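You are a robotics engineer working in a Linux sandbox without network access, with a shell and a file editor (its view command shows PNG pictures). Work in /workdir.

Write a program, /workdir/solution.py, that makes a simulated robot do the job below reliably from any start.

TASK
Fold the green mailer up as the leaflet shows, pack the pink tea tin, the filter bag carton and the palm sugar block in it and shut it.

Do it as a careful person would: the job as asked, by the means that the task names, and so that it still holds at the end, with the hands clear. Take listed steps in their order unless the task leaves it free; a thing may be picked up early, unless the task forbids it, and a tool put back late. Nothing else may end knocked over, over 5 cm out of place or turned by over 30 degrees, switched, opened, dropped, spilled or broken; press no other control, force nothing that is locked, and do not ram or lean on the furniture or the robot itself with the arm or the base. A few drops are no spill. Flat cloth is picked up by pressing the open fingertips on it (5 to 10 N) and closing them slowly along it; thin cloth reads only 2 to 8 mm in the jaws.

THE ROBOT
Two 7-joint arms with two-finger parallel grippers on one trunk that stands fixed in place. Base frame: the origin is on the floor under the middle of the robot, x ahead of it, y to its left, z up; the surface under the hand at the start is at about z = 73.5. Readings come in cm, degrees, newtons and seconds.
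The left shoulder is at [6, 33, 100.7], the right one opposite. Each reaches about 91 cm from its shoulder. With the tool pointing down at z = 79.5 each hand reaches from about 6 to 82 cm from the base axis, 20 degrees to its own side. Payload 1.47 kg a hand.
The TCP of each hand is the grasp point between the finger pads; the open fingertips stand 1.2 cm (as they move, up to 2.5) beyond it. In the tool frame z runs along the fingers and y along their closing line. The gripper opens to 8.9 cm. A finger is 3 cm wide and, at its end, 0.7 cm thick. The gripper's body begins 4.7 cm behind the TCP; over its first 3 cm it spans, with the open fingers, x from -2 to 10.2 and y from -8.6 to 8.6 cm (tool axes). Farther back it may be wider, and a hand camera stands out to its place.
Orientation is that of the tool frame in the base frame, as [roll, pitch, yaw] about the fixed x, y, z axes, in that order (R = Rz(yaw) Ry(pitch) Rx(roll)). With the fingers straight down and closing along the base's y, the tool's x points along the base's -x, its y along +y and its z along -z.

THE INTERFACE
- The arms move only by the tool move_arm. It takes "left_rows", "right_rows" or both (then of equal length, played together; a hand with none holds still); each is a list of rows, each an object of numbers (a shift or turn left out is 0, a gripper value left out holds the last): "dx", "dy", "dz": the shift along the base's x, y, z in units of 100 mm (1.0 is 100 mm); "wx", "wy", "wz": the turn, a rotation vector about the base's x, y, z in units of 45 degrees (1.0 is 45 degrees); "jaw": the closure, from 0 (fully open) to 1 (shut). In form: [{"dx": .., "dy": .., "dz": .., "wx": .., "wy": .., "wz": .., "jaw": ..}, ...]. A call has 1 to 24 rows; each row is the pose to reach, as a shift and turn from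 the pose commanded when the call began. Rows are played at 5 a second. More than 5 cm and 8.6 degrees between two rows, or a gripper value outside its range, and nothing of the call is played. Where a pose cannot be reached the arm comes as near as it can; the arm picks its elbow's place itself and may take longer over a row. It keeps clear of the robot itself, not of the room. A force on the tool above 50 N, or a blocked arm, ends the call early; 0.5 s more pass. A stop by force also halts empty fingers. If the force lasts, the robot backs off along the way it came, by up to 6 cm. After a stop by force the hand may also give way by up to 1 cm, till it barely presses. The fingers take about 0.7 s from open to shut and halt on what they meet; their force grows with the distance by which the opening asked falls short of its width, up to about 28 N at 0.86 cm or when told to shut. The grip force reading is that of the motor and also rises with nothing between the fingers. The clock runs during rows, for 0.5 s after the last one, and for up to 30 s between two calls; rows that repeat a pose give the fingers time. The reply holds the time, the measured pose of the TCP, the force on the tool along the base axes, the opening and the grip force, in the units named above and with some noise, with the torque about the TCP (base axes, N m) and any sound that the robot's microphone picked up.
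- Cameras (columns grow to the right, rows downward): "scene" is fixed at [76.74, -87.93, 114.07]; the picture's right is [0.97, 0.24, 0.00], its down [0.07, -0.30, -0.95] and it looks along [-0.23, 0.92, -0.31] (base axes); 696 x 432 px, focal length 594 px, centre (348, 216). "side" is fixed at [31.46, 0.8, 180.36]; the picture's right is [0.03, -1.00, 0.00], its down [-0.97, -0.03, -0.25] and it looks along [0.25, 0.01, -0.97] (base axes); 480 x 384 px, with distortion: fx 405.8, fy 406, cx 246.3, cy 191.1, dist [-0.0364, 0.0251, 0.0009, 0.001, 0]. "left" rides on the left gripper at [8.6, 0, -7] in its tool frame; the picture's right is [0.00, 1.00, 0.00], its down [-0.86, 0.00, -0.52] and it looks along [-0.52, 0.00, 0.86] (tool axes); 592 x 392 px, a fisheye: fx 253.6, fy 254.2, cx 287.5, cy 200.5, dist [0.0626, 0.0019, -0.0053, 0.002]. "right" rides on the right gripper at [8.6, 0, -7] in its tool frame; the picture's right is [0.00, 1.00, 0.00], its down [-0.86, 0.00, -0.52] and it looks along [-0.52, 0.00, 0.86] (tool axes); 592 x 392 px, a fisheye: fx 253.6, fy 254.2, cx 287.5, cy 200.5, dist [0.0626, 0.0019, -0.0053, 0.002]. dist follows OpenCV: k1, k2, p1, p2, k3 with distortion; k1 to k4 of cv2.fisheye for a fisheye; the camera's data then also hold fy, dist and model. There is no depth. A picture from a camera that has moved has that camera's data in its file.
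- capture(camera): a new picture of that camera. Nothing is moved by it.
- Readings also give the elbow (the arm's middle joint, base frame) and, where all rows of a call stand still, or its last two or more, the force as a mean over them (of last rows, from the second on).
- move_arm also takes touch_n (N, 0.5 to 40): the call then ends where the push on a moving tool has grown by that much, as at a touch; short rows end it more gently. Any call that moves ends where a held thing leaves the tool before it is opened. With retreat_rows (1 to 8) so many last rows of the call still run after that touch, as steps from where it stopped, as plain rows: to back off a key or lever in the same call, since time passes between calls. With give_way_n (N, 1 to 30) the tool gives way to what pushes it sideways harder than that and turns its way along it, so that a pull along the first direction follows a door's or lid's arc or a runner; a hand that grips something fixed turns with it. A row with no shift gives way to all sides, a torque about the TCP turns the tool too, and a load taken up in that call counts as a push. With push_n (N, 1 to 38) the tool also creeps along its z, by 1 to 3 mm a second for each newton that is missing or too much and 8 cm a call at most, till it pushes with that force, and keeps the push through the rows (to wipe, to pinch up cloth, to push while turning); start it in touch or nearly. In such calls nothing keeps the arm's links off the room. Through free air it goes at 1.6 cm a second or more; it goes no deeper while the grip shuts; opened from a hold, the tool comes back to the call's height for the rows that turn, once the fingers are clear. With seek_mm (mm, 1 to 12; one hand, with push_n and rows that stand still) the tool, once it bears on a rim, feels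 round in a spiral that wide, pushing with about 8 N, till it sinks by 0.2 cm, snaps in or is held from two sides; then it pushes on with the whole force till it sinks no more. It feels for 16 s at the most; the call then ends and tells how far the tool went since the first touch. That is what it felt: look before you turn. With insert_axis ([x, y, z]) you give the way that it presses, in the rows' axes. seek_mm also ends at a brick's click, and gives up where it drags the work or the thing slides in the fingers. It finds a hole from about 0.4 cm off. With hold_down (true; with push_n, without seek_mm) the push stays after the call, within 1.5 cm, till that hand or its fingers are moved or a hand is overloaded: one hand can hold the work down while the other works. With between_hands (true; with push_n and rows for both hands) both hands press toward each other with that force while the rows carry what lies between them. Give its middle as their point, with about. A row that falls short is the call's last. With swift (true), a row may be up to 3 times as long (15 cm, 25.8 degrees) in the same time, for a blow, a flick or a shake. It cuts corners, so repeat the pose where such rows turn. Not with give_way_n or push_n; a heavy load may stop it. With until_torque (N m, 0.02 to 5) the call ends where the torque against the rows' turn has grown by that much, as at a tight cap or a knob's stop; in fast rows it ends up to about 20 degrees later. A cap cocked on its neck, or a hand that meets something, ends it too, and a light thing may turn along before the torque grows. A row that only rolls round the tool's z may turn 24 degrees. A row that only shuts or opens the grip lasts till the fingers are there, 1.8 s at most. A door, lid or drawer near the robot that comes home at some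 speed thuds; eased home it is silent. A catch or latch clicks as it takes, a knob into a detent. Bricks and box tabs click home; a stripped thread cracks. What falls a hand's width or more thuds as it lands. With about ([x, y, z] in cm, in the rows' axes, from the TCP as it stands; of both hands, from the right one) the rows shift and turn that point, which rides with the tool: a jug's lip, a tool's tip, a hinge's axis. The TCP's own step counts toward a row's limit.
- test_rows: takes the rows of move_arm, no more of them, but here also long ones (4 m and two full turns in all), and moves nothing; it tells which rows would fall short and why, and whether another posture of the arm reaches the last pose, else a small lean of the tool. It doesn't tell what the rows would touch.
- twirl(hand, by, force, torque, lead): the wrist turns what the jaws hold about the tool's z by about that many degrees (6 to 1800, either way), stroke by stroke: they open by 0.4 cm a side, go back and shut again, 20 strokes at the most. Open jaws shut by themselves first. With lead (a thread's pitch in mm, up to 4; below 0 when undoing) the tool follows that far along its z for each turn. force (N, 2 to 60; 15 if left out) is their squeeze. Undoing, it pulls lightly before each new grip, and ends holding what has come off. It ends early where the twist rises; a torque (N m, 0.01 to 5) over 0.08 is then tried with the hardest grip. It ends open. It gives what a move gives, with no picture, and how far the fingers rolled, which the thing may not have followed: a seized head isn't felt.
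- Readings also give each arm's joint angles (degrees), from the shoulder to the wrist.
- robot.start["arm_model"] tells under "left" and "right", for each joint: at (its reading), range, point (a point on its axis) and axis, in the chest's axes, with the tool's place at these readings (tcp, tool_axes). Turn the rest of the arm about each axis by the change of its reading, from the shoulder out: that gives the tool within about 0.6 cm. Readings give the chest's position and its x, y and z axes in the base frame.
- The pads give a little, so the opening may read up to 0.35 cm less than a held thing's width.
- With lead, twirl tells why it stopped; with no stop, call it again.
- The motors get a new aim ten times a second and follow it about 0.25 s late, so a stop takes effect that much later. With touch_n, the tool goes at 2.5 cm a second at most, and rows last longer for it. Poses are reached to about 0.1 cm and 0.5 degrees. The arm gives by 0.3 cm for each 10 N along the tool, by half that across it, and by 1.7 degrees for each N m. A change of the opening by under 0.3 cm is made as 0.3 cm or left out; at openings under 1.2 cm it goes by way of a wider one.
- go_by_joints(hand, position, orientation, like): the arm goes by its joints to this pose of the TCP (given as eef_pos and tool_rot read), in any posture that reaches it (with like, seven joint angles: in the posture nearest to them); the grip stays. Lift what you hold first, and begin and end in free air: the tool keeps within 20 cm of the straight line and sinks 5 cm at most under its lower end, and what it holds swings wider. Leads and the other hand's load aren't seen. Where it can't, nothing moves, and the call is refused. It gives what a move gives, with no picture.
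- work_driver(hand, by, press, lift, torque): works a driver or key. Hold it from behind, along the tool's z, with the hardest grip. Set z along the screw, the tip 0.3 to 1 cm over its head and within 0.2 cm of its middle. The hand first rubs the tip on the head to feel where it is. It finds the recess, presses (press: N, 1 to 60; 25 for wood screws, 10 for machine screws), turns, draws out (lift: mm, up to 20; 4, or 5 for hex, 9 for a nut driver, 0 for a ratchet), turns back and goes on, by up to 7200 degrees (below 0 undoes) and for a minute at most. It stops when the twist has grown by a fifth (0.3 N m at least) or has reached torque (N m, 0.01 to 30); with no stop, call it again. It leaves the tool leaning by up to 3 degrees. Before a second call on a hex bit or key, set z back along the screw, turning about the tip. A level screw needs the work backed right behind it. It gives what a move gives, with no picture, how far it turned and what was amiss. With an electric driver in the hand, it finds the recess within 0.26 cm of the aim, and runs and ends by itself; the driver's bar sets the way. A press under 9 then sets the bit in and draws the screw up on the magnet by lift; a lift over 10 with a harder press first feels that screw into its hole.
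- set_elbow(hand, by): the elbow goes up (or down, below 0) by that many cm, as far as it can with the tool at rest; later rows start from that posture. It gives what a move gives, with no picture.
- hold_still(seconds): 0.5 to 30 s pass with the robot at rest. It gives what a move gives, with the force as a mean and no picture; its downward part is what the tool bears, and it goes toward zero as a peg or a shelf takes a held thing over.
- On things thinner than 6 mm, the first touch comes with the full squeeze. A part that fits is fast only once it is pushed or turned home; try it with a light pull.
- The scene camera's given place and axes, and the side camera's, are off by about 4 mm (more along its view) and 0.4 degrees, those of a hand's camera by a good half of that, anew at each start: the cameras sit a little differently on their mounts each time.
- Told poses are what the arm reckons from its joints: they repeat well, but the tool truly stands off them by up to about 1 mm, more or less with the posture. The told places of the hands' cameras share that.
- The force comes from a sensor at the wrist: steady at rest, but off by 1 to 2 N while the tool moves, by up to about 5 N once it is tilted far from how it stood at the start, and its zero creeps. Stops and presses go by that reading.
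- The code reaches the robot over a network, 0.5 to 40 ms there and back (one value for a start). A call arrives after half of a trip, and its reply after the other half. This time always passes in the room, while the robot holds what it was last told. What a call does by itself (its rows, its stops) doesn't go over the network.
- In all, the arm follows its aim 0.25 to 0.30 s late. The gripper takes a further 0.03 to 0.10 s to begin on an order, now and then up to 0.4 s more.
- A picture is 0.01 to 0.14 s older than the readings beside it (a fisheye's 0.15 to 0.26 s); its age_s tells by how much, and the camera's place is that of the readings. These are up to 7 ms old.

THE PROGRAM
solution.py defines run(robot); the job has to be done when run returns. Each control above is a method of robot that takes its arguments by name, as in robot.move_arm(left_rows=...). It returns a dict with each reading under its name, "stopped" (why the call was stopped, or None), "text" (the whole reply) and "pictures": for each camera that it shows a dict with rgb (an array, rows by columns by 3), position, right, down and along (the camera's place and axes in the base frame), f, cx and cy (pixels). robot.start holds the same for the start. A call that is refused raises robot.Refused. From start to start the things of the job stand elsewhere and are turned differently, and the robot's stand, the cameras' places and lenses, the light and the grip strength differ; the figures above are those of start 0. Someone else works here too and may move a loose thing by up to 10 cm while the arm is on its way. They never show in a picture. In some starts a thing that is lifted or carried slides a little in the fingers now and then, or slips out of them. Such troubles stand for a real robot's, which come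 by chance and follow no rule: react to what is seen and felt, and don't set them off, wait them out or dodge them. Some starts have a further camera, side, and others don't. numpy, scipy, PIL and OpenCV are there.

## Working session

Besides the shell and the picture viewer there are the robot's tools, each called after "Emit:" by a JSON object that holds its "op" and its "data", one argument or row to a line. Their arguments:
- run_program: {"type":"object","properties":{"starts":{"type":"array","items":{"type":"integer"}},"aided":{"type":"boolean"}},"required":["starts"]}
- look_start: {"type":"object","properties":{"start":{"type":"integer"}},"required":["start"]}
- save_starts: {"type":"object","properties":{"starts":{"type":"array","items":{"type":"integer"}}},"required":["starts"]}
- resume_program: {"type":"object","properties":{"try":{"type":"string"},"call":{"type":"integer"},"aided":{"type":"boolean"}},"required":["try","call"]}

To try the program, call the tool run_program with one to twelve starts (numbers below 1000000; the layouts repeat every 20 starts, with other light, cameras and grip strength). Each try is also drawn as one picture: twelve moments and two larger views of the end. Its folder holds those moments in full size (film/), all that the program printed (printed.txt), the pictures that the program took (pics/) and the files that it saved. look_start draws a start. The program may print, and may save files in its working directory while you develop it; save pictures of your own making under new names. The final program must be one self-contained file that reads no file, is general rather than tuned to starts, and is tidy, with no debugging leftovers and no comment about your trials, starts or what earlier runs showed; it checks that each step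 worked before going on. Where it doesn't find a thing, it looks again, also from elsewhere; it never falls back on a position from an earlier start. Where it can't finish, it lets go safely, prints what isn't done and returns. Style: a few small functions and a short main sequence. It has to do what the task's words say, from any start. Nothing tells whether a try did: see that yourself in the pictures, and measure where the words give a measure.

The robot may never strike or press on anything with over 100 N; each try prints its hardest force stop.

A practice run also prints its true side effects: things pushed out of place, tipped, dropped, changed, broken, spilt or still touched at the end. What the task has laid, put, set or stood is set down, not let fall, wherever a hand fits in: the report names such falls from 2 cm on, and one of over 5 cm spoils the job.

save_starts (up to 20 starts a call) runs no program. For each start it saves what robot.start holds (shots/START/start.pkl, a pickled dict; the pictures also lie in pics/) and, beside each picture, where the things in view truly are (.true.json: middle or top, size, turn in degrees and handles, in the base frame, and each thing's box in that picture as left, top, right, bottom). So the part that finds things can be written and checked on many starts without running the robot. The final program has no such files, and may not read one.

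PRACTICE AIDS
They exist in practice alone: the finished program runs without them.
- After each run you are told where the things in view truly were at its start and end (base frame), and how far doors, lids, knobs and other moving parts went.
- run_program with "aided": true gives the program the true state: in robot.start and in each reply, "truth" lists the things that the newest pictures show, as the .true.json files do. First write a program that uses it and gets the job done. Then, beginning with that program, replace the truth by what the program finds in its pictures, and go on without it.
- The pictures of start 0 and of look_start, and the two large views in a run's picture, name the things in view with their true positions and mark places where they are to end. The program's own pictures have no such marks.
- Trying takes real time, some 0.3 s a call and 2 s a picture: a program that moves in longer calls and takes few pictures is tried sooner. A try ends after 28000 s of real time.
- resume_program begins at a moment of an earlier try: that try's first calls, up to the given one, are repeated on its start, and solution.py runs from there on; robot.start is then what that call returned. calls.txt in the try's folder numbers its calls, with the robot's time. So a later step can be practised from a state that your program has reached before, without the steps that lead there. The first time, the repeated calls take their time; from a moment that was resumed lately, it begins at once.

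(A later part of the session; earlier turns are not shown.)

```bash
cd /workdir && ls -la . src dev && wc -l src/*.py
```

```text
.:
total 104
drwxr-xr-x  9 agent agent  4096 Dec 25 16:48 .
drwxr-xr-x 22 root  root   4096 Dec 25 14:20 ..
drwxr-xr-x  2 agent agent  4096 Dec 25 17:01 __pycache__
drwxr-xr-x  2 agent agent  4096 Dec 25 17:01 dev
-rw-r--r--  1 agent agent   577 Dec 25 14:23 dump.py
-rw-r--r--  1 agent agent  1007 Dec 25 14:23 parts.py
drwxr-xr-x  2 agent agent  4096 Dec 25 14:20 pics
drwxr-xr-x 48 agent agent  4096 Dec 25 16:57 runs
drwxr-xr-x 22 agent agent  4096 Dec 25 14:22 shots
-rw-r--r--  1 agent agent 52197 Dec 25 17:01 solution.py
drwxr-xr-x  2 agent agent  4096 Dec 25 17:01 src
drwxr-xr-x  3 agent agent  4096 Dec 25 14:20 start0

dev:
total 240
drwxr-xr-x 2 agent agent  4096 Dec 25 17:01 .
drwxr-xr-x 9 agent agent  4096 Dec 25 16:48 ..
-rw-r--r-- 1 agent agent  1597 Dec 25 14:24 base.py
-rw-r--r-- 1 agent agent  1684 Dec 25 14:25 cam.py
-rw-r--r-- 1 agent agent  1763 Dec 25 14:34 e1.py
-rw-r--r-- 1 agent agent   345 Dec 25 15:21 e10.py
-rw-r--r-- 1 agent agent    88 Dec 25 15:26 e11.py
-rw-r--r-- 1 agent agent   793 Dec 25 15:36 e12.py
-rw-r--r-- 1 agent agent   317 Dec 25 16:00 e13.py
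-rw-r--r-- 1 agent agent   576 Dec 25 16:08 e14.py
-rw-r--r-- 1 agent agent   518 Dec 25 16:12 e15.py
-rw-r--r-- 1 agent agent   209 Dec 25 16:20 e16.py
-rw-r--r-- 1 agent agent   552 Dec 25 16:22 e17.py
-rw-r--r-- 1 agent agent   509 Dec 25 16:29 e18.py
-rw-r--r-- 1 agent agent   558 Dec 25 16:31 e19.py
-rw-r--r-- 1 agent agent  1672 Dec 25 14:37 e2.py
-rw-r--r-- 1 agent agent  2373 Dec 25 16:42 e20.py
-rw-r--r-- 1 agent agent  2126 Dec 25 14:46 e3.py
-rw-r--r-- 1 agent agent  1140 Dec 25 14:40 e4.py
-rw-r--r-- 1 agent agent   886 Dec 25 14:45 e5.py
-rw-r--r-- 1 agent agent  1008 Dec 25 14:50 e6.py
-rw-r--r-- 1 agent agent  1290 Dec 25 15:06 e7.py
-rw-r--r-- 1 agent agent   827 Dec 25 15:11 e8.py
-rw-r--r-- 1 agent agent    79 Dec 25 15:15 e9.py
-rw-r--r-- 1 agent agent   524 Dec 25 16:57 f1.py
-rw-r--r-- 1 agent agent   688 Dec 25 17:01 f2.py
-rw-r--r-- 1 agent agent  5043 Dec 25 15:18 geo.py
-rw-r--r-- 1 agent agent  1089 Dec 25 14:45 grect.py
-rw-r--r-- 1 agent agent  1916 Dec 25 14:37 kin.py
-rw-r--r-- 1 agent agent   892 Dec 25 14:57 lay.py
-rw-r--r-- 1 agent agent  5460 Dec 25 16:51 layouts.json
-rwxr-xr-x 1 agent agent   153 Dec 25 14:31 lg.sh
-rwxr-xr-x 1 agent agent   177 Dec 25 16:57 lgn.sh
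-rw-r--r-- 1 agent agent 10425 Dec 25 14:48 lib.py
-rw-r--r-- 1 agent agent  6998 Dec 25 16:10 lib2.py
-rwxr-xr-x 1 agent agent   113 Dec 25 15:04 mk.sh
-rwxr-xr-x 1 agent agent   108 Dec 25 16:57 mk2.sh
-rw-r--r-- 1 agent agent  4881 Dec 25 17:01 mock.py
-rw-r--r-- 1 agent agent   645 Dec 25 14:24 mont.py
-rw-r--r-- 1 agent agent  1287 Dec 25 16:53 p1.py
-rw-r--r-- 1 agent agent  1065 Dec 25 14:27 rect.py
-rw-r--r-- 1 agent agent  1612 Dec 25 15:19 s1.py
-rw-r--r-- 1 agent agent  1099 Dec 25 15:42 s2.py
-rw-r--r-- 1 agent agent   566 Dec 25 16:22 s3.py
-rw-r--r-- 1 agent agent  2868 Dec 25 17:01 spy.py
-rw-r--r-- 1 agent agent 10600 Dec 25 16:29 steps.py
-rw-r--r-- 1 agent agent 10600 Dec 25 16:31 steps_ok1.py
-rw-r--r-- 1 agent agent   664 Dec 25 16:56 v1.py
-rw-r--r-- 1 agent agent  1436 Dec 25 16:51 v2.py
-rw-r--r-- 1 agent agent   523 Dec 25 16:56 v3.py

src:
total 72
drwxr-xr-x 2 agent agent  4096 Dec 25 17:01 .
drwxr-xr-x 9 agent agent  4096 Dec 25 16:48 ..
-rw-r--r-- 1 agent agent  4214 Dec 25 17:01 a_geom.py
-rw-r--r-- 1 agent agent  9595 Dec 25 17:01 b_see.py
-rw-r--r-- 1 agent agent 10556 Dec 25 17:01 c_arms.py
-rw-r--r-- 1 agent agent  5908 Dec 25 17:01 d_cage.py
-rw-r--r-- 1 agent agent 10423 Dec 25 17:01 e_walls.py
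-rw-r--r-- 1 agent agent  4240 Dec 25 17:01 f_pack.py
-rw-r--r-- 1 agent agent  3705 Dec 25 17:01 g_lid.py
   91 src/a_geom.py
  161 src/b_see.py
  230 src/c_arms.py
  114 src/d_cage.py
  212 src/e_walls.py
   81 src/f_pack.py
   73 src/g_lid.py
  962 total
```

```bash
cd /workdir && cat src/a_geom.py src/b_see.py
```

```text
"""Folds a die-cut mailer, packs three goods in it and shuts it, with two arms and their hand cameras.

Lengths are in cm and angles in degrees. A frame is [x, y, yaw, z]. The mailer's frame lies under the middle of its
base, with u along the front wall and v toward the lid. A hand's pose is [u, v, z, heading, lean_u, lean_v, gap]:
the point between the fingertips, the side its camera is on, where the wrist leans to, and the opening of the jaws.
"""
import cv2
import numpy as np
from scipy.spatial.transform import Rotation

HANDS = ('left', 'right')
TABLE = 73.5
OPEN = 8.9
CARD = 0.3
GOODS = {
    'palm sugar block': dict(size=(6, 4, 1.8), label=(5.1, 3.3), pink=False, across=1, off=0, lean=0, slot=(-3.0, 0.3), home=(-5.6, 0.3)),
    'pink tea tin': dict(size=(7.5, 5, 2), label=(6.4, 4.2), pink=True, across=0, off=1.5, lean=12, slot=(1.3, 3.0), home=(1.3, 3.0)),
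    'filter bag carton': dict(size=(7, 4.8, 1.8), label=(7, 4.8), pink=False, across=0, off=0, lean=0, slot=(1.3, -2.3), home=(1.3, -2.3))}


# ---------------------------------------------------------------- geometry

def sin(angle):
    return np.sin(np.radians(angle))


def cos(angle):
    return np.cos(np.radians(angle))


def wrap(angle):
    return (angle + 180) % 360 - 180


def bearing(vector):
    return np.degrees(np.arctan2(vector[1], vector[0]))


def turned(points, angle):
    return np.asarray(points, float)[..., :2] @ [[cos(angle), sin(angle)], [-sin(angle), cos(angle)]]


def placed(points, frame):
    """Points of a frame, in the robot's base frame."""
    return np.c_[turned(points, frame[2]) + frame[:2], points[:, 2] + frame[3]]


def dense(corners, spacing=0.8):
    """Evenly spread points along a closed outline."""
    corners = np.array(corners, float)
    return np.vstack([np.linspace(a, b, int(np.linalg.norm(b - a) / spacing) + 1, endpoint=False)
                      for a, b in zip(corners, np.roll(corners, -1, 0))])


def die_cut():
    """The panels of the flat mailer, parents first: name -> (parent, point on its crease, way out, outline)."""
    def both(half):
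        return half + [(-u, v) for u, v in half[::-1]]
    panels = {
        'base': (None, (0, 0), 0, both([(9.3, -5.9), (9.3, 5.9)])),
        'front': ('base', (0, -5.9), -90, both([(0.6, -11.3), (1.3, -12.2), (9, -12.2), (9, -5.9)])),
        'back': ('base', (0, 5.9), 90, both([(9, 5.9), (9, 12.2)])),
        'lid': ('back', (0, 12.2), 90, both([(8.2, 12.2), (8.2, 23.67)])),
        'tuck': ('lid', (0, 23.67), 90, both([(7.7, 23.67), (7.7, 27.5), (7.1, 28.7), (6, 29.3)]))}
    ear = [(9, 6.1), (13.9, 6.1), (14.3, 6.6), (14.3, 10.4), (12, 11.75), (9, 12)]
    wing = [(8.2, 12.4), (9.5, 12.7), (11, 13.7), (12.5, 15.4), (13.6, 17.3), (13.6, 21), (8.2, 22.85)]
    for side, hand in zip((-1, 1), HANDS):
        for name, parent, outline in (
                ('front ear', 'front', [(u, -v) for u, v in ear]), ('back ear', 'back', ear), ('wing', 'lid', wing),
                ('outer', 'base', [(9.3, -5.9), (15.63, -5.9), (15.63, 5.9), (9.3, 5.9)]),
                ('top', f'{hand} outer', [(15.63, -5.5), (16.3, -5.5), (16.3, 5.5), (15.63, 5.5)]),
                ('inner', f'{hand} top', [(16.3, -5.5), (22.4, -5.2), (22.4, 5.2), (16.3, 5.5)])):
            panels[f'{hand} {name}'] = (parent, (side * outline[0][0], 0), 90 - 90 * side, np.array(outline) * [side, 1])
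    return {name: (*panel[:3], dense(panel[3])) for name, panel in panels.items()}


PANELS = die_cut()


def mailer(state, eye):
    """The outline of each panel's face that is turned to the eye, for a state that holds the frame and the folds."""
    frame = state['frame']
    faces, poses = [], {None: (Rotation.from_euler('z', frame[2], degrees=True).as_matrix(), np.r_[frame[:2], frame[3] + CARD / 2])}
    for name, (parent, crease, out, outline) in PANELS.items():
        axes, origin = poses[parent]
        fold = cv2.Rodrigues(np.array([sin(out), -cos(out), 0]) * np.radians(state.get(name, 0)))[0]
        axes, origin = poses[name] = axes @ fold, origin + axes @ (np.eye(3) - fold)[:, :2] @ crease
        faces.append(origin + outline @ axes[:, :2].T + axes[:, 2] * np.tanh((eye - origin) @ axes[:, 2]) * CARD / 2)
    return faces


# ---------------------------------------------------------------- seeing

class View:
    """A hand camera's picture, with its colours taken relative to the grey of the table."""

    def __init__(self, hand, picture):
        self.hand = hand
        self.eye = np.array(picture['position'], float)
        self.axes = np.array([picture['right'], picture['down'], picture['along']], float)
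        self.focal, self.centre = np.array([picture['f'], picture['fy']]), np.array([picture['cx'], picture['cy']])
        self.lens = np.r_[picture['dist'][::-1], 1]
        rgb = cv2.GaussianBlur(picture['rgb'].astype(np.float32), (0, 0), 0.8) + 4
        tint = np.log(rgb[..., 1:2] / rgb[..., ::2])
        dull = (np.abs(tint - 0.05).max(-1) < 0.2) & (rgb[..., 1] > 50)
        grey = np.median(tint[dull], 0)
        dull &= np.abs(tint - grey).max(-1) < 0.06
        red, green, blue = np.moveaxis(rgb / np.median(rgb[dull], 0), -1, 0)
        over_red, over_blue = np.log(green / red), np.log(green / blue)
        self.pale = np.log(np.minimum(np.minimum(red, green), blue))
        self.green = np.minimum(over_red / 0.37, over_blue / 0.24).clip(0, 1)
        self.cover = np.where(green > 0.3, self.green - 0.45, self.green)
        self.pink = np.minimum(-over_red / 0.6, -over_blue / 0.25).clip(0, 1)
        self.wood = np.minimum(-over_red / 0.2, (over_blue + 0.3 * over_red) / 0.15).clip(0, 1)
        self.grey = np.minimum((green - 0.2) / 0.3, (0.25 - np.hypot(over_red, over_blue)) / 0.2).clip(0, 1)

    def pixels(self, points, mount):
        """Where points appear; mount is the shift and turn by which the camera sits off its told place."""
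        ray = (points - self.eye) @ self.axes.T - mount[:3]
        ray = ray + np.cross(np.radians(mount[3:]), ray)
        aside = np.hypot(ray[..., 0], ray[..., 1]) + 1e-9
        angle = np.minimum(np.arctan2(aside, ray[..., 2]), 1.5)
        return self.centre + self.focal * ray[..., :2] * (angle * np.polyval(self.lens, angle ** 2) / aside)[..., None]


def sample(image, pixels, outside=0.0):
    return cv2.remap(image, pixels.astype(np.float32), None, cv2.INTER_LINEAR, borderValue=outside)


def filled(outlines, shape):
    mask = np.zeros(shape, np.uint8)
    for outline in outlines:
        cv2.fillPoly(mask, [np.round(outline * 16).astype(np.int32)], 1, shift=4)
    return mask.astype(np.float32)


def plan_grid(centre, reach, cell, z):
    steps = np.arange(-reach, reach + cell / 2, cell)
    return np.dstack([*np.meshgrid(centre[0] + steps, centre[1] + steps), np.full((len(steps),) * 2, z)])


def rough_frame(views, state, reach, yaws):
    """The frame within reach of the given one in which the mailer covers the most green."""
    frame, cell, half, found = state['frame'], 0.5, 50, []
    plans = [sample(view.cover, view.pixels(plan_grid(frame, half + reach, cell, frame[3]), state[view.hand]))
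             for view in views]
    for yaw in frame[2] + np.array(yaws):
        score = 0
        for view, plan in zip(views, plans):
            shadows = [view.eye[:2] + (face - view.eye)[:, :2] * (view.eye[2] - frame[3]) / np.maximum(view.eye[2] - face[:, 2:], 1)
                       for face in mailer({**state, 'frame': [*frame[:2], yaw, frame[3]]}, view.eye)]
            score = score + cv2.matchTemplate(plan, filled([(s - frame[:2] + half) / cell for s in shadows], (201, 201)), cv2.TM_CCORR)
        _, best, _, at = cv2.minMaxLoc(score)
        found.append((best, *(frame[:2] + np.array(at) * cell - reach), yaw, frame[3]))
    return np.array(max(found)[1:])


def coverage(views, state):
    """How well the mailer's silhouette covers the green and spares the rest."""
    return sum((view.cover * filled([view.pixels(face, state[view.hand]) for face in mailer(state, view.eye)], view.cover.shape)).sum()
               for view in views)


def outline_edges(image, outlines, reach):
    """For the points on the silhouette: their index, outward normal, and how far along it the colour ends (nan if unseen)."""
    pixels = np.vstack(outlines)
    along = np.vstack([np.roll(o, -1, 0) - np.roll(o, 1, 0) for o in outlines])
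    normal = turned(along / (np.linalg.norm(along, axis=1, keepdims=True) + 1e-9), 90)
    across = sample(filled(outlines, image.shape), pixels[:, None] + normal[:, None] * [[-2.5], [2.5]], np.nan)
    index = np.flatnonzero(np.abs(across[:, 0] - across[:, 1]) > 0.9)
    if not len(index):
        return index, normal[index], np.zeros(0)
    normal = normal[index] * np.sign(across[index, :1] - across[index, 1:])
    steps = np.arange(-reach - 2, reach + 2.1, 0.25)
    profile = sample(image, pixels[index, None] + normal[:, None] * steps[:, None], np.nan)
    drop = np.nan_to_num(np.minimum(profile[:, :-16], profile[:, 4:-12]) - np.maximum(profile[:, 12:-4], profile[:, 16:]))
    slope = np.nan_to_num(profile[:, 5:-11] - profile[:, 11:-5]) * (drop > 0.25) * (1 - 0.3 * np.abs(steps[8:-8]) / reach)
    return index, normal, np.where(slope.max(1) > 0.15, steps[8:-8][slope.argmax(1)], np.nan)


def fit(views, colour, shape, state, spread):
    """Refines those entries of the state (frame, folds, camera mounts) whose spread is given, so that the shape meets the edges of the colour.

    Returns the new state and the share of the silhouette at which an edge is seen.
    """
    cuts = np.cumsum([np.size(s) for s in spread.values()])

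    def changed(x):
        return {**state, **{key: state.get(key, 0) + (part * s).reshape(np.shape(s))
                            for (key, s), part in zip(spread.items(), np.split(x, cuts))}}

    def outlines(view, now):
        faces = shape(now, view.eye)
        return np.split(view.pixels(np.vstack(faces), now[view.hand]), np.cumsum([len(f) for f in faces])[:-1])

    x, unit = np.zeros(cuts[-1]), np.eye(cuts[-1])
    for reach in (14, 10, 7, 5, 3, 3, 3):
        matrix, pull, hits = unit.copy(), -x, [False]
        for view in views:
            drawn = outlines(view, changed(x))
            index, normal, offset = outline_edges(getattr(view, colour), drawn, reach)
            slopes = np.array([((np.vstack(outlines(view, changed(x + 0.01 * e))) - np.vstack(drawn))[index] * normal).sum(1) / 0.01 for e in unit])
            weighted = slopes * np.nan_to_num(0.3 / (1 + (3 * offset / reach) ** 2))
            matrix, pull = matrix + weighted @ slopes.T, pull + weighted @ np.nan_to_num(offset)
            hits.extend(np.abs(offset) < 2)
        x = x + np.linalg.solve(matrix, pull)
    return changed(x), np.mean(hits)


def blobs(mask, grid, least):
    """The patches of at least that area in a plan, as (area, corners of the convex hull), largest first."""
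    contours, _ = cv2.findContours(mask.astype(np.uint8), cv2.RETR_LIST, cv2.CHAIN_APPROX_SIMPLE)
    hulls = [grid[hull[:, 0, 1], hull[:, 0, 0], :2].astype(np.float32) for hull in map(cv2.convexHull, contours)]
    return sorted([(cv2.contourArea(hull), hull) for hull in hulls if cv2.contourArea(hull) >= least], key=lambda blob: -blob[0])


def map_table(views, state):
    """The x of the table's near edge, the x at which the leaflet begins, the y at which the board ends and the board's middle."""
    frame = state['frame']
    grid = plan_grid((60, 5), 55, 0.5, frame[3])
    x, y = grid[..., 0], grid[..., 1]
    plans = {name: np.max([cv2.blur(sample(getattr(view, name), view.pixels(grid, state[view.hand])), (3, 3)) for view in views], 0) > 0.6
             for name in ('grey', 'green', 'wood')}
    bare = ((plans['grey'] | plans['green'] | plans['wood'])[np.abs(y[:, 0] - 10) < 35].mean(0) < 0.6) & (x[0] < frame[0])
    near = x[0, bare].max(initial=15)
    blank = filled([(face[:, :2] - grid[0, 0, :2]) / 0.5 for face in mailer(state, views[0].eye)], x.shape)
    pictures = blobs(plans['green'] & (cv2.dilate(blank, np.ones((9, 9))) == 0) & (x > frame[0]) & (y > -15), grid, 8)
    boards = blobs(plans['wood'] & (x > near) & (np.abs(y) < 45), grid, 80)
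    if boards:
        return dict(near=near, far=min([hull[:, 0].min() - 3 for _, hull in pictures], default=110),
                    board=boards[0][1][:, 1].max(), middle=cv2.minAreaRect(boards[0][1])[0])


def find_good(view, state, good, around, reach):
    """The frame of a good that lies within reach of a frame, found by its pale label, or None."""
    size, height = np.array(good['label']), good['size'][2]
    grid = plan_grid(around, reach + 6, 0.12, around[3] + height)
    pale = sample(view.pale, view.pixels(grid, state[view.hand]), -2)
    mask = pale > cv2.GaussianBlur(cv2.dilate(pale, np.ones((21, 21))), (0, 0), 6) - 0.32
    mask = cv2.morphologyEx(cv2.morphologyEx(mask.astype(np.uint8), cv2.MORPH_CLOSE, np.ones((3, 3))), cv2.MORPH_OPEN, np.ones((3, 3)))
    rim = dense([size / 2 * corner for corner in ((1, 1), (-1, 1), (-1, -1), (1, -1))], 0.3)
    rim, found = np.c_[rim, np.full(len(rim), height)], []
    for _, hull in blobs(mask, grid, 0.6 * size.prod()):
        middle, sides, yaw = cv2.minAreaRect(hull)
        frame = np.r_[middle, yaw + 90 * (sides[1] > sides[0]), around[3]]
        border = sample(view.pink, view.pixels(placed(rim * [*(1 + 0.5 / size), 1], frame), state[view.hand])[None]).mean()
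        if np.abs(np.sort(sides)[::-1] / size - 1).max() < 0.2 and (border > 0.25) == good['pink']:
            now, share = fit([view], 'pale', lambda now, eye: [placed(rim, now['frame'])], {**state, 'frame': frame}, {'frame': np.array([1, 1, 10, 0])})
            found.append((share - abs(now['frame'][3] - around[3]) / 10, *now['frame']))
    return np.array(max(found)[1:]) if found and max(found)[0] > 0.5 else None
```

```bash
cd /workdir && cat src/c_arms.py src/d_cage.py
```

```text
# ---------------------------------------------------------------- moving

class Trouble(Exception):
    """A step cannot go on as planned."""


def closure(gap):
    """The jaw value for an opening, from the gripper's linkage."""
    jaws = np.linspace(1, 0, 51)
    return float(np.interp(gap, 1.8 + 7.093 * np.cos(0.85 * jaws) - 8.408 * np.sin(0.85 * jaws), jaws)) if gap > 0 else 1.0


def tip_reach(gap):
    """How far the fingertips stand beyond the TCP."""
    angle = 0.85 * closure(gap)
    return 1.2 + 3.5465 * np.sin(angle) + 4.2039 * (np.cos(angle) - 1)


def leaning(lean):
    return Rotation.from_rotvec([-lean[1], lean[0], 0], degrees=True)


def tcp_of(pose):
    turn = leaning(pose[4:6]) * Rotation.from_euler('xz', [180, pose[3]], degrees=True)
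    return pose[:3] - turn.apply([0, 0, tip_reach(pose[6])]), turn


def pose_of(tcp, turn, gap):
    up = -turn.apply([0, 0, 1])
    lean = turned([np.degrees(np.arccos(min(up[2], 1))), 0], bearing(up))
    return np.r_[tcp - up * tip_reach(gap), bearing((leaning(lean).inv() * turn).apply([1, 0, 0])), lean, gap]


def to_base(pose, frame):
    return np.r_[turned(pose[:2], frame[2]) + frame[:2], pose[2] + frame[3], pose[3] + frame[2], turned(pose[4:6], frame[2]), pose[6]]


def to_frame(pose, frame):
    return np.r_[turned(pose[:2] - frame[:2], -frame[2]), pose[2] - frame[3], pose[3] - frame[2], turned(pose[4:6], -frame[2]), pose[6]]


def but(pose, **changes):
    """The pose with entries set (z=..) or shifted (dz=..)."""
    pose, names = np.array(pose, float), ['u', 'v', 'z', 'heading', 'lean_u', 'lean_v', 'gap']
    for name, value in changes.items():
        if name in names:
            pose[names.index(name)] = value
        else:
            pose[names.index(name[1:])] += value
    return pose


def sided(hand, pose):
    """A pose written for the mailer's right side, on that hand's own side."""
    pose = np.array(pose, float)
    return pose if hand == 'right' else pose * [-1, 1, 1, -1, -1, 1, 1] + [0, 0, 0, 180, 0, 0, 0]


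def other(hand):
    return HANDS[hand == 'left']


class Arms:
    """Moves the hands through poses that are given in the current frame."""

    def __init__(self, robot, frame):
        self.robot, self.frame, self.reply, self.heard = robot, frame, robot.start, ''
        self.shoulder = {hand: np.array(robot.start['chest position'][:2]) + [6, y] for hand, y in zip(HANDS, (33, -33))}
        self.gap = {hand: self.reply[hand + '_opening'] for hand in HANDS}
        self.aims = {}
        self.sync(*HANDS)

    def call(self, name, **arguments):
        try:
            self.reply = {**self.reply, 'stopped': None, **getattr(self.robot, name)(**arguments)}
        except self.robot.Refused as refusal:
            raise Trouble(f'the robot refused a call: {refusal}')
        self.heard += self.reply['text']
        return self.reply

    def sync(self, *hands):
        """Takes the measured poses as those that further moves start from."""
        for hand in hands:
            self.aims[hand] = self.measured(hand)

    def measured(self, hand):
        turn = Rotation.from_euler('xyz', self.reply[hand + '_tool_rot'], degrees=True)
        pose = pose_of(np.array(self.reply[hand + '_eef_pos']), turn, self.gap[hand])
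        roll = self.reply[hand + '_joint angles'][6] * (1 if hand == 'left' else -1)
        near = bearing(pose[:2] - self.shoulder[hand]) + roll
        return but(pose, heading=near + wrap(pose[3] - near))

    def at(self, hand):
        return to_frame(self.measured(hand), self.frame)

    def aim(self, hand):
        return to_frame(self.aims[hand], self.frame)

    def within(self, frame, pose):
        """A pose of another frame, in the current one."""
        return to_frame(to_base(pose, frame), self.frame)

    def force(self, hand):
        force = self.reply[hand + '_force']
        return np.r_[turned(force, -self.frame[2]), force[2]]

    def waypoints(self, hand, path):
        """The path in the base frame, turning the way round in which the wrist stays within its range."""
        points = [self.aims[hand]]
        for pose in path:
            pose = to_base(np.array(pose, float), self.frame)
            near = points[-1][3] if abs(wrap(pose[3] - points[-1][3])) < 25 else bearing(pose[:2] - self.shoulder[hand])
            points.append(but(pose, heading=near + wrap(pose[3] - near)))
        return points

    def rows(self, hand, poses):
        start, start_turn = tcp_of(self.aims[hand])
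        rows = []
        for pose in poses:
            tcp, turn = tcp_of(pose)
            values = np.r_[(tcp - start) / 10, (turn * start_turn.inv()).as_rotvec(degrees=True) / 45]
            rows.append(dict(zip(('dx', 'dy', 'dz', 'wx', 'wy', 'wz'), values.tolist())))
            if abs(pose[6] - self.gap[hand]) > 1e-6:
                rows[-1]['jaw'], self.gap[hand] = closure(pose[6]), pose[6]
        self.aims[hand] = poses[-1]
        return rows

    def move(self, paths, step=4.0, turn=8.0, **options):
        """Plays a path for each given hand, in step. Returns False if a touch ends it; other stops are trouble."""
        points = {hand: self.waypoints(hand, path) for hand, path in paths.items()}
        poses = {hand: [] for hand in paths}
        for i in range(1, max(map(len, points.values()))):
            legs = {hand: (p[min(i, len(p)) - 1], p[min(i, len(p) - 1)]) for hand, p in points.items()}
            count = max(max(np.linalg.norm((b - a)[:3]) / step, np.linalg.norm((b - a)[3:6]) / turn, abs(b - a)[6] / 2.3, 1) for a, b in legs.values())
            for hand, (a, b) in legs.items():
                poses[hand].extend(np.linspace(a, b, int(np.ceil(count - 1e-6)) + 1)[1:])
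        total = len(poses[hand])
        for part in np.array_split(np.arange(total), int(np.ceil(total / 21))):
            reply = self.call('move_arm', **{hand + '_rows': self.rows(hand, [poses[hand][i] for i in part]) for hand in paths}, **options)
            if reply['stopped'] or 'out of reach' in reply['text'] or 'push_n' in options:
                self.sync(*paths)
            if reply['stopped'] and 'touch_n' in options:
                return False
            if reply['stopped'] or 'out of reach' in reply['text']:
                raise Trouble(f"a move fell short ({reply['stopped'] or 'out of reach'})")
        return True

    def go(self, hand, *path, **options):
        return self.move({hand: path}, **options)

    def wait(self, seconds):
        self.call('hold_still', seconds=seconds)

    def grip(self, hand):
        """Shuts the jaws with the arm at rest; returns the width of what they hold."""
        self.call('move_arm', **{hand + '_rows': [{'jaw': 1}] * 2})
        self.gap[hand] = self.reply[hand + '_opening']
        self.aims[hand] = but(pose_of(*tcp_of(self.aims[hand]), self.gap[hand]), heading=self.aims[hand][3])
        return self.gap[hand]

    def reachable(self, hand, pose):
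        """The upright pose in the base frame, drawn toward the shoulder as far as the arm's length asks."""
        pose = to_base(np.array(pose, float), self.frame)
        out = pose[:2] - self.shoulder[hand]
        longest = np.sqrt(70 ** 2 - (pose[2] - self.frame[3]) ** 2) + 0.4 * max(-pose[4:6] @ out / np.linalg.norm(out), 0)
        return np.r_[self.shoulder[hand] + out * min(1, longest / np.linalg.norm(out)), pose[2:]]

    def rise(self, *hands, z=28):
        """Lifts the hands, at first straight up."""
        self.sync(*hands)
        paths = {hand: [to_frame(self.reachable(hand, but(self.at(hand), z=height)), self.frame) for height in (max(self.at(hand)[2], 8), z)]
                 for hand in hands if self.at(hand)[2] < z - 1}
        if paths:
            self.move(paths)

    def enter(self, hand, u, v, heading, z=28):
        """Brings the raised hand upright over a place, with the arm in its plain elbow-up posture."""
        pose = self.reachable(hand, [u, v, z, heading, 0, 0, self.gap[hand]])
        tcp, turn = tcp_of(pose)
        sign, out = -1 if hand == 'left' else 1, bearing(pose[:2] - self.shoulder[hand])
        self.call('go_by_joints', hand=hand, position=tcp.tolist(), orientation=turn.as_euler('xyz', degrees=True).tolist(),
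                  like=[sign * out, 0, 0, 110, 0, 75, float(-sign * wrap(pose[3] - out))])
        self.sync(hand)

    def hold(self, hand, pose, force):
        """Presses down at a pose and keeps the press while the other hand works."""
        self.go(hand, but(pose, dz=3), but(pose, dz=0.5))
        self.go(hand, *[self.aim(hand)] * 3, push_n=force, hold_down=True, insert_axis=[0, 0, -1])

    def unhold(self, hand):
        self.sync(hand)
        self.go(hand, but(self.at(hand), dz=2), step=1, touch_n=40)

    def view(self, hand):
        return View(hand, self.call('capture', camera=hand)['pictures'][hand])


class Job(Arms):
    """The arms, with what is known of the cameras, the table and the mailer."""

    def __init__(self, robot):
        super().__init__(robot, np.array([50, 15, 0, TABLE]))
        self.mounts = {hand: np.zeros(6) for hand in HANDS}
        self.folds, self.seen, self.room, self.views = {}, {}, {}, []

    def state(self, **changes):
        return {**self.mounts, **self.folds, 'frame': self.frame, **changes}

    def locate(self, *hands, unsure=(), anywhere=False):
        """Finds the mailer in new pictures and measures its folds; returns how far it was from where it was thought to be."""
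        self.views = views = [self.view(hand) for hand in hands]
        spread = {'frame': np.array([1, 1, 3, 0]), **{name: 3 for name in self.folds}}
        starts = [self.frame, rough_frame(views, self.state(), *((36, range(0, 360, 8)) if anywhere else (12, range(-30, 31, 6))))]
        seen, share = max((fit(views, 'green', mailer, self.state(frame=start), spread) for start in starts), key=lambda result: result[1])
        for name in unsure:
            self.folds[name] = max(range(0, 112, 3), key=lambda angle: coverage(views, {**seen, name: angle}))
            seen, share = fit(views, 'green', mailer, self.state(frame=seen['frame']), {**spread, name: 6})
        self.share = share
        if share < 0.35:
            raise Trouble('the mailer is not seen')
        shift = seen['frame'] - self.frame
        self.frame, self.seen = seen['frame'], seen
        return np.linalg.norm(shift[:2]) + abs(wrap(shift[2])) / 4

    def confirm(self, *hands):
        """A last look before touching."""
        if self.locate(*hands) > 2:
            raise Trouble('the mailer has been moved')


# ---------------------------------------------------------------- lining up the flat blank

FLAT = np.c_[np.vstack([panel[3] for panel in PANELS.values()]), np.zeros(sum(len(panel[3]) for panel in PANELS.values()))]
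MIDDLE = np.array([0, 6.5])
CAGES = [np.array(pair) * [side, 1] for side in (-1, 1) for pair in ([(14.3, 5.9), (-14.3, -5.9)], [(8.2, 22.85), (-14.3, -5.9)])]


def clear_spot(room, middle, yaw, z):
    """The frame of the flat blank with its middle as near the given point as the board and the leaflet allow."""
    spread = turned(FLAT[:, :2] - MIDDLE, yaw)
    x = min(max(middle[0], 19 - spread[:, 0].min()), room['far'] - 1.5 - spread[:, 0].max())
    y = max(middle[1], room['board'] + 2 - spread[:, 1].min())
    return np.r_[[x, y] - turned(MIDDLE, yaw), yaw, z]


def can_cage(arms, corners, frame):
    """Whether the left and the right hand reach these corners without crossing."""
    tips = turned(corners + np.sign(corners) * 1.2, frame[2]) + frame[:2]
    lines = [np.linspace(arms.shoulder[hand], tip, 12) for hand, tip in zip(HANDS, tips)]
    return all(24 < np.linalg.norm(line[-1] - line[0]) < 69 for line in lines) and np.linalg.norm(lines[0][:, None] - lines[1], axis=2).min() > 18


def plan_stroke(arms, room, goal):
    """The corners for the two hands and the frames to push the blank through that bring it nearest to the goal."""
    frame, plans = arms.frame, []
    start, end = (f[:2] + turned(MIDDLE, f[2]) for f in (frame, goal))
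    turn = wrap(goal[2] - frame[2])
    shares = np.linspace(0, 1, int(abs(turn) / 4 + np.linalg.norm(end - start) / 2) + 2)
    for nearer in (0, 3, 6):
        spots = [clear_spot(room, start + (end - start) * k - [nearer * sin(180 * k), 0], frame[2] + turn * k, frame[3]) for k in shares]
        way = [spot for spot in [frame, np.r_[frame[0], spots[0][1:]], *spots] if abs(spot[2] - frame[2]) < 100]
        for corners in CAGES + [pair[::-1] for pair in CAGES]:
            frames = way[:([can_cage(arms, corners, spot) for spot in way] + [False]).index(False)]
            if len(frames) > 3:
                overhang = max(room['near'] + 1 - (turned(corners, f[2])[:, 0].min() + f[0]) for f in frames)
                left_over = abs(wrap(goal[2] - frames[-1][2])) + 2 * np.linalg.norm(goal[:2] - frames[-1][:2])
                plans.append((left_over + max(overhang, 0) + nearer / 10, corners, frames))
    if not plans:
        raise Trouble('the hands cannot reach two corners of the blank')
    return min(plans, key=lambda plan: plan[0])[1:]


def overview(job, shift=0):
    """Parks the hands high on their own sides of the table, with the cameras looking inward, and finds the mailer."""
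    job.rise(*HANDS)
    for hand, y, heading in zip(HANDS, (34, -20), (90, -90)):
        pose = to_frame(np.array([50 + shift, y + shift, 0, heading, 0, 0, 0]), job.frame)
        job.enter(hand, *pose[[0, 1, 3]], z=38)
    job.locate(*HANDS, anywhere=True)


def survey(job):
    """Finds the blank, the table's edge, the leaflet and the board."""
    for shift in (0, -8, 8):
        try:
            overview(job, shift)
        except Trouble:
            continue
        job.room = map_table(job.views, job.state())
        if job.room:
            return
    raise Trouble('the mailer and the order board are not both seen')


def push_blank(job, corners, frames):
    """Sets a closed gripper into each of two opposite inner corners of the blank and steers it through the frames."""
    snug, loose, midway = {}, {}, frames[len(frames) // 2]
    for hand, corner, aside in zip(HANDS, corners, (55, -55)):
        heading = 90 * round((bearing(turned(corner, midway[2]) + midway[:2] - job.shoulder[hand]) + aside - midway[2]) / 90)
        tip = corner + np.sign(corner) * ((1.75, 0.85) if heading % 180 == 0 else (0.85, 1.75))
        snug[hand], loose[hand] = (np.r_[tip + np.sign(corner) * room, 0.1, heading, 0, 0, 0] for room in (0, 0.8))
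        job.enter(hand, *loose[hand][[0, 1, 3]], z=22)
    job.move({hand: [but(loose[hand], z=10), but(loose[hand], z=3)] for hand in HANDS})
    job.confirm(*HANDS)
    job.move({hand: [but(loose[hand], z=1), loose[hand], loose[hand], snug[hand]] for hand in HANDS}, step=1)
    job.move({hand: [job.within(frame, snug[hand]) for frame in frames[1:]] for hand in HANDS}, step=1.5)
    job.frame = frames[-1]
    job.move({hand: [snug[hand], but((snug[hand] + loose[hand]) / 2, z=1), but(loose[hand], z=3)] for hand in HANDS}, step=1)


def is_at(job, goal):
    return abs(job.frame[0] - goal[0]) < 1.6 and abs(job.frame[1] - goal[1]) < 2.5 and abs(wrap(job.frame[2] - goal[2])) < 6


def wall_place(job):
    """Where the front and back walls are raised: lid to the left, the near flap on the table."""
    return np.array([job.room['near'] + 21, max(job.room['board'] + 18, 10), 0, job.frame[3]])


def line_up(job):
    for _ in range(6):
        if is_at(job, wall_place(job)):
            return
        push_blank(job, *plan_stroke(job, job.room, wall_place(job)))
        overview(job)
    raise Trouble('the blank does not line up')


def calibrate(job):
    """Learns how each camera sits on its hand, from views of the flat blank with the hands turned three ways."""
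    job.enter('left', -3, 22, 90)
    job.enter('right', -3, -14, -90)
    views, poses = [], {hand: job.aim(hand) for hand in HANDS}
    for turn in (-100, -50, 0, 40):
        job.move({hand: [but(poses[hand], dheading=turn * sign, z=22, gap=OPEN)] * 2 for hand, sign in zip(HANDS, (1, -1))})
        views += [job.view(hand) for hand in HANDS]
    spread = {'frame': np.array([1, 1, 3, 0]), **{hand: np.full(6, 0.25) for hand in HANDS}}
    seen, share = fit(views, 'green', mailer, job.state(), spread)
    job.share = share
    if share < 0.6:
        raise Trouble('the views of the blank do not agree')
    job.frame, job.mounts = seen['frame'], {hand: seen[hand] for hand in HANDS}
```

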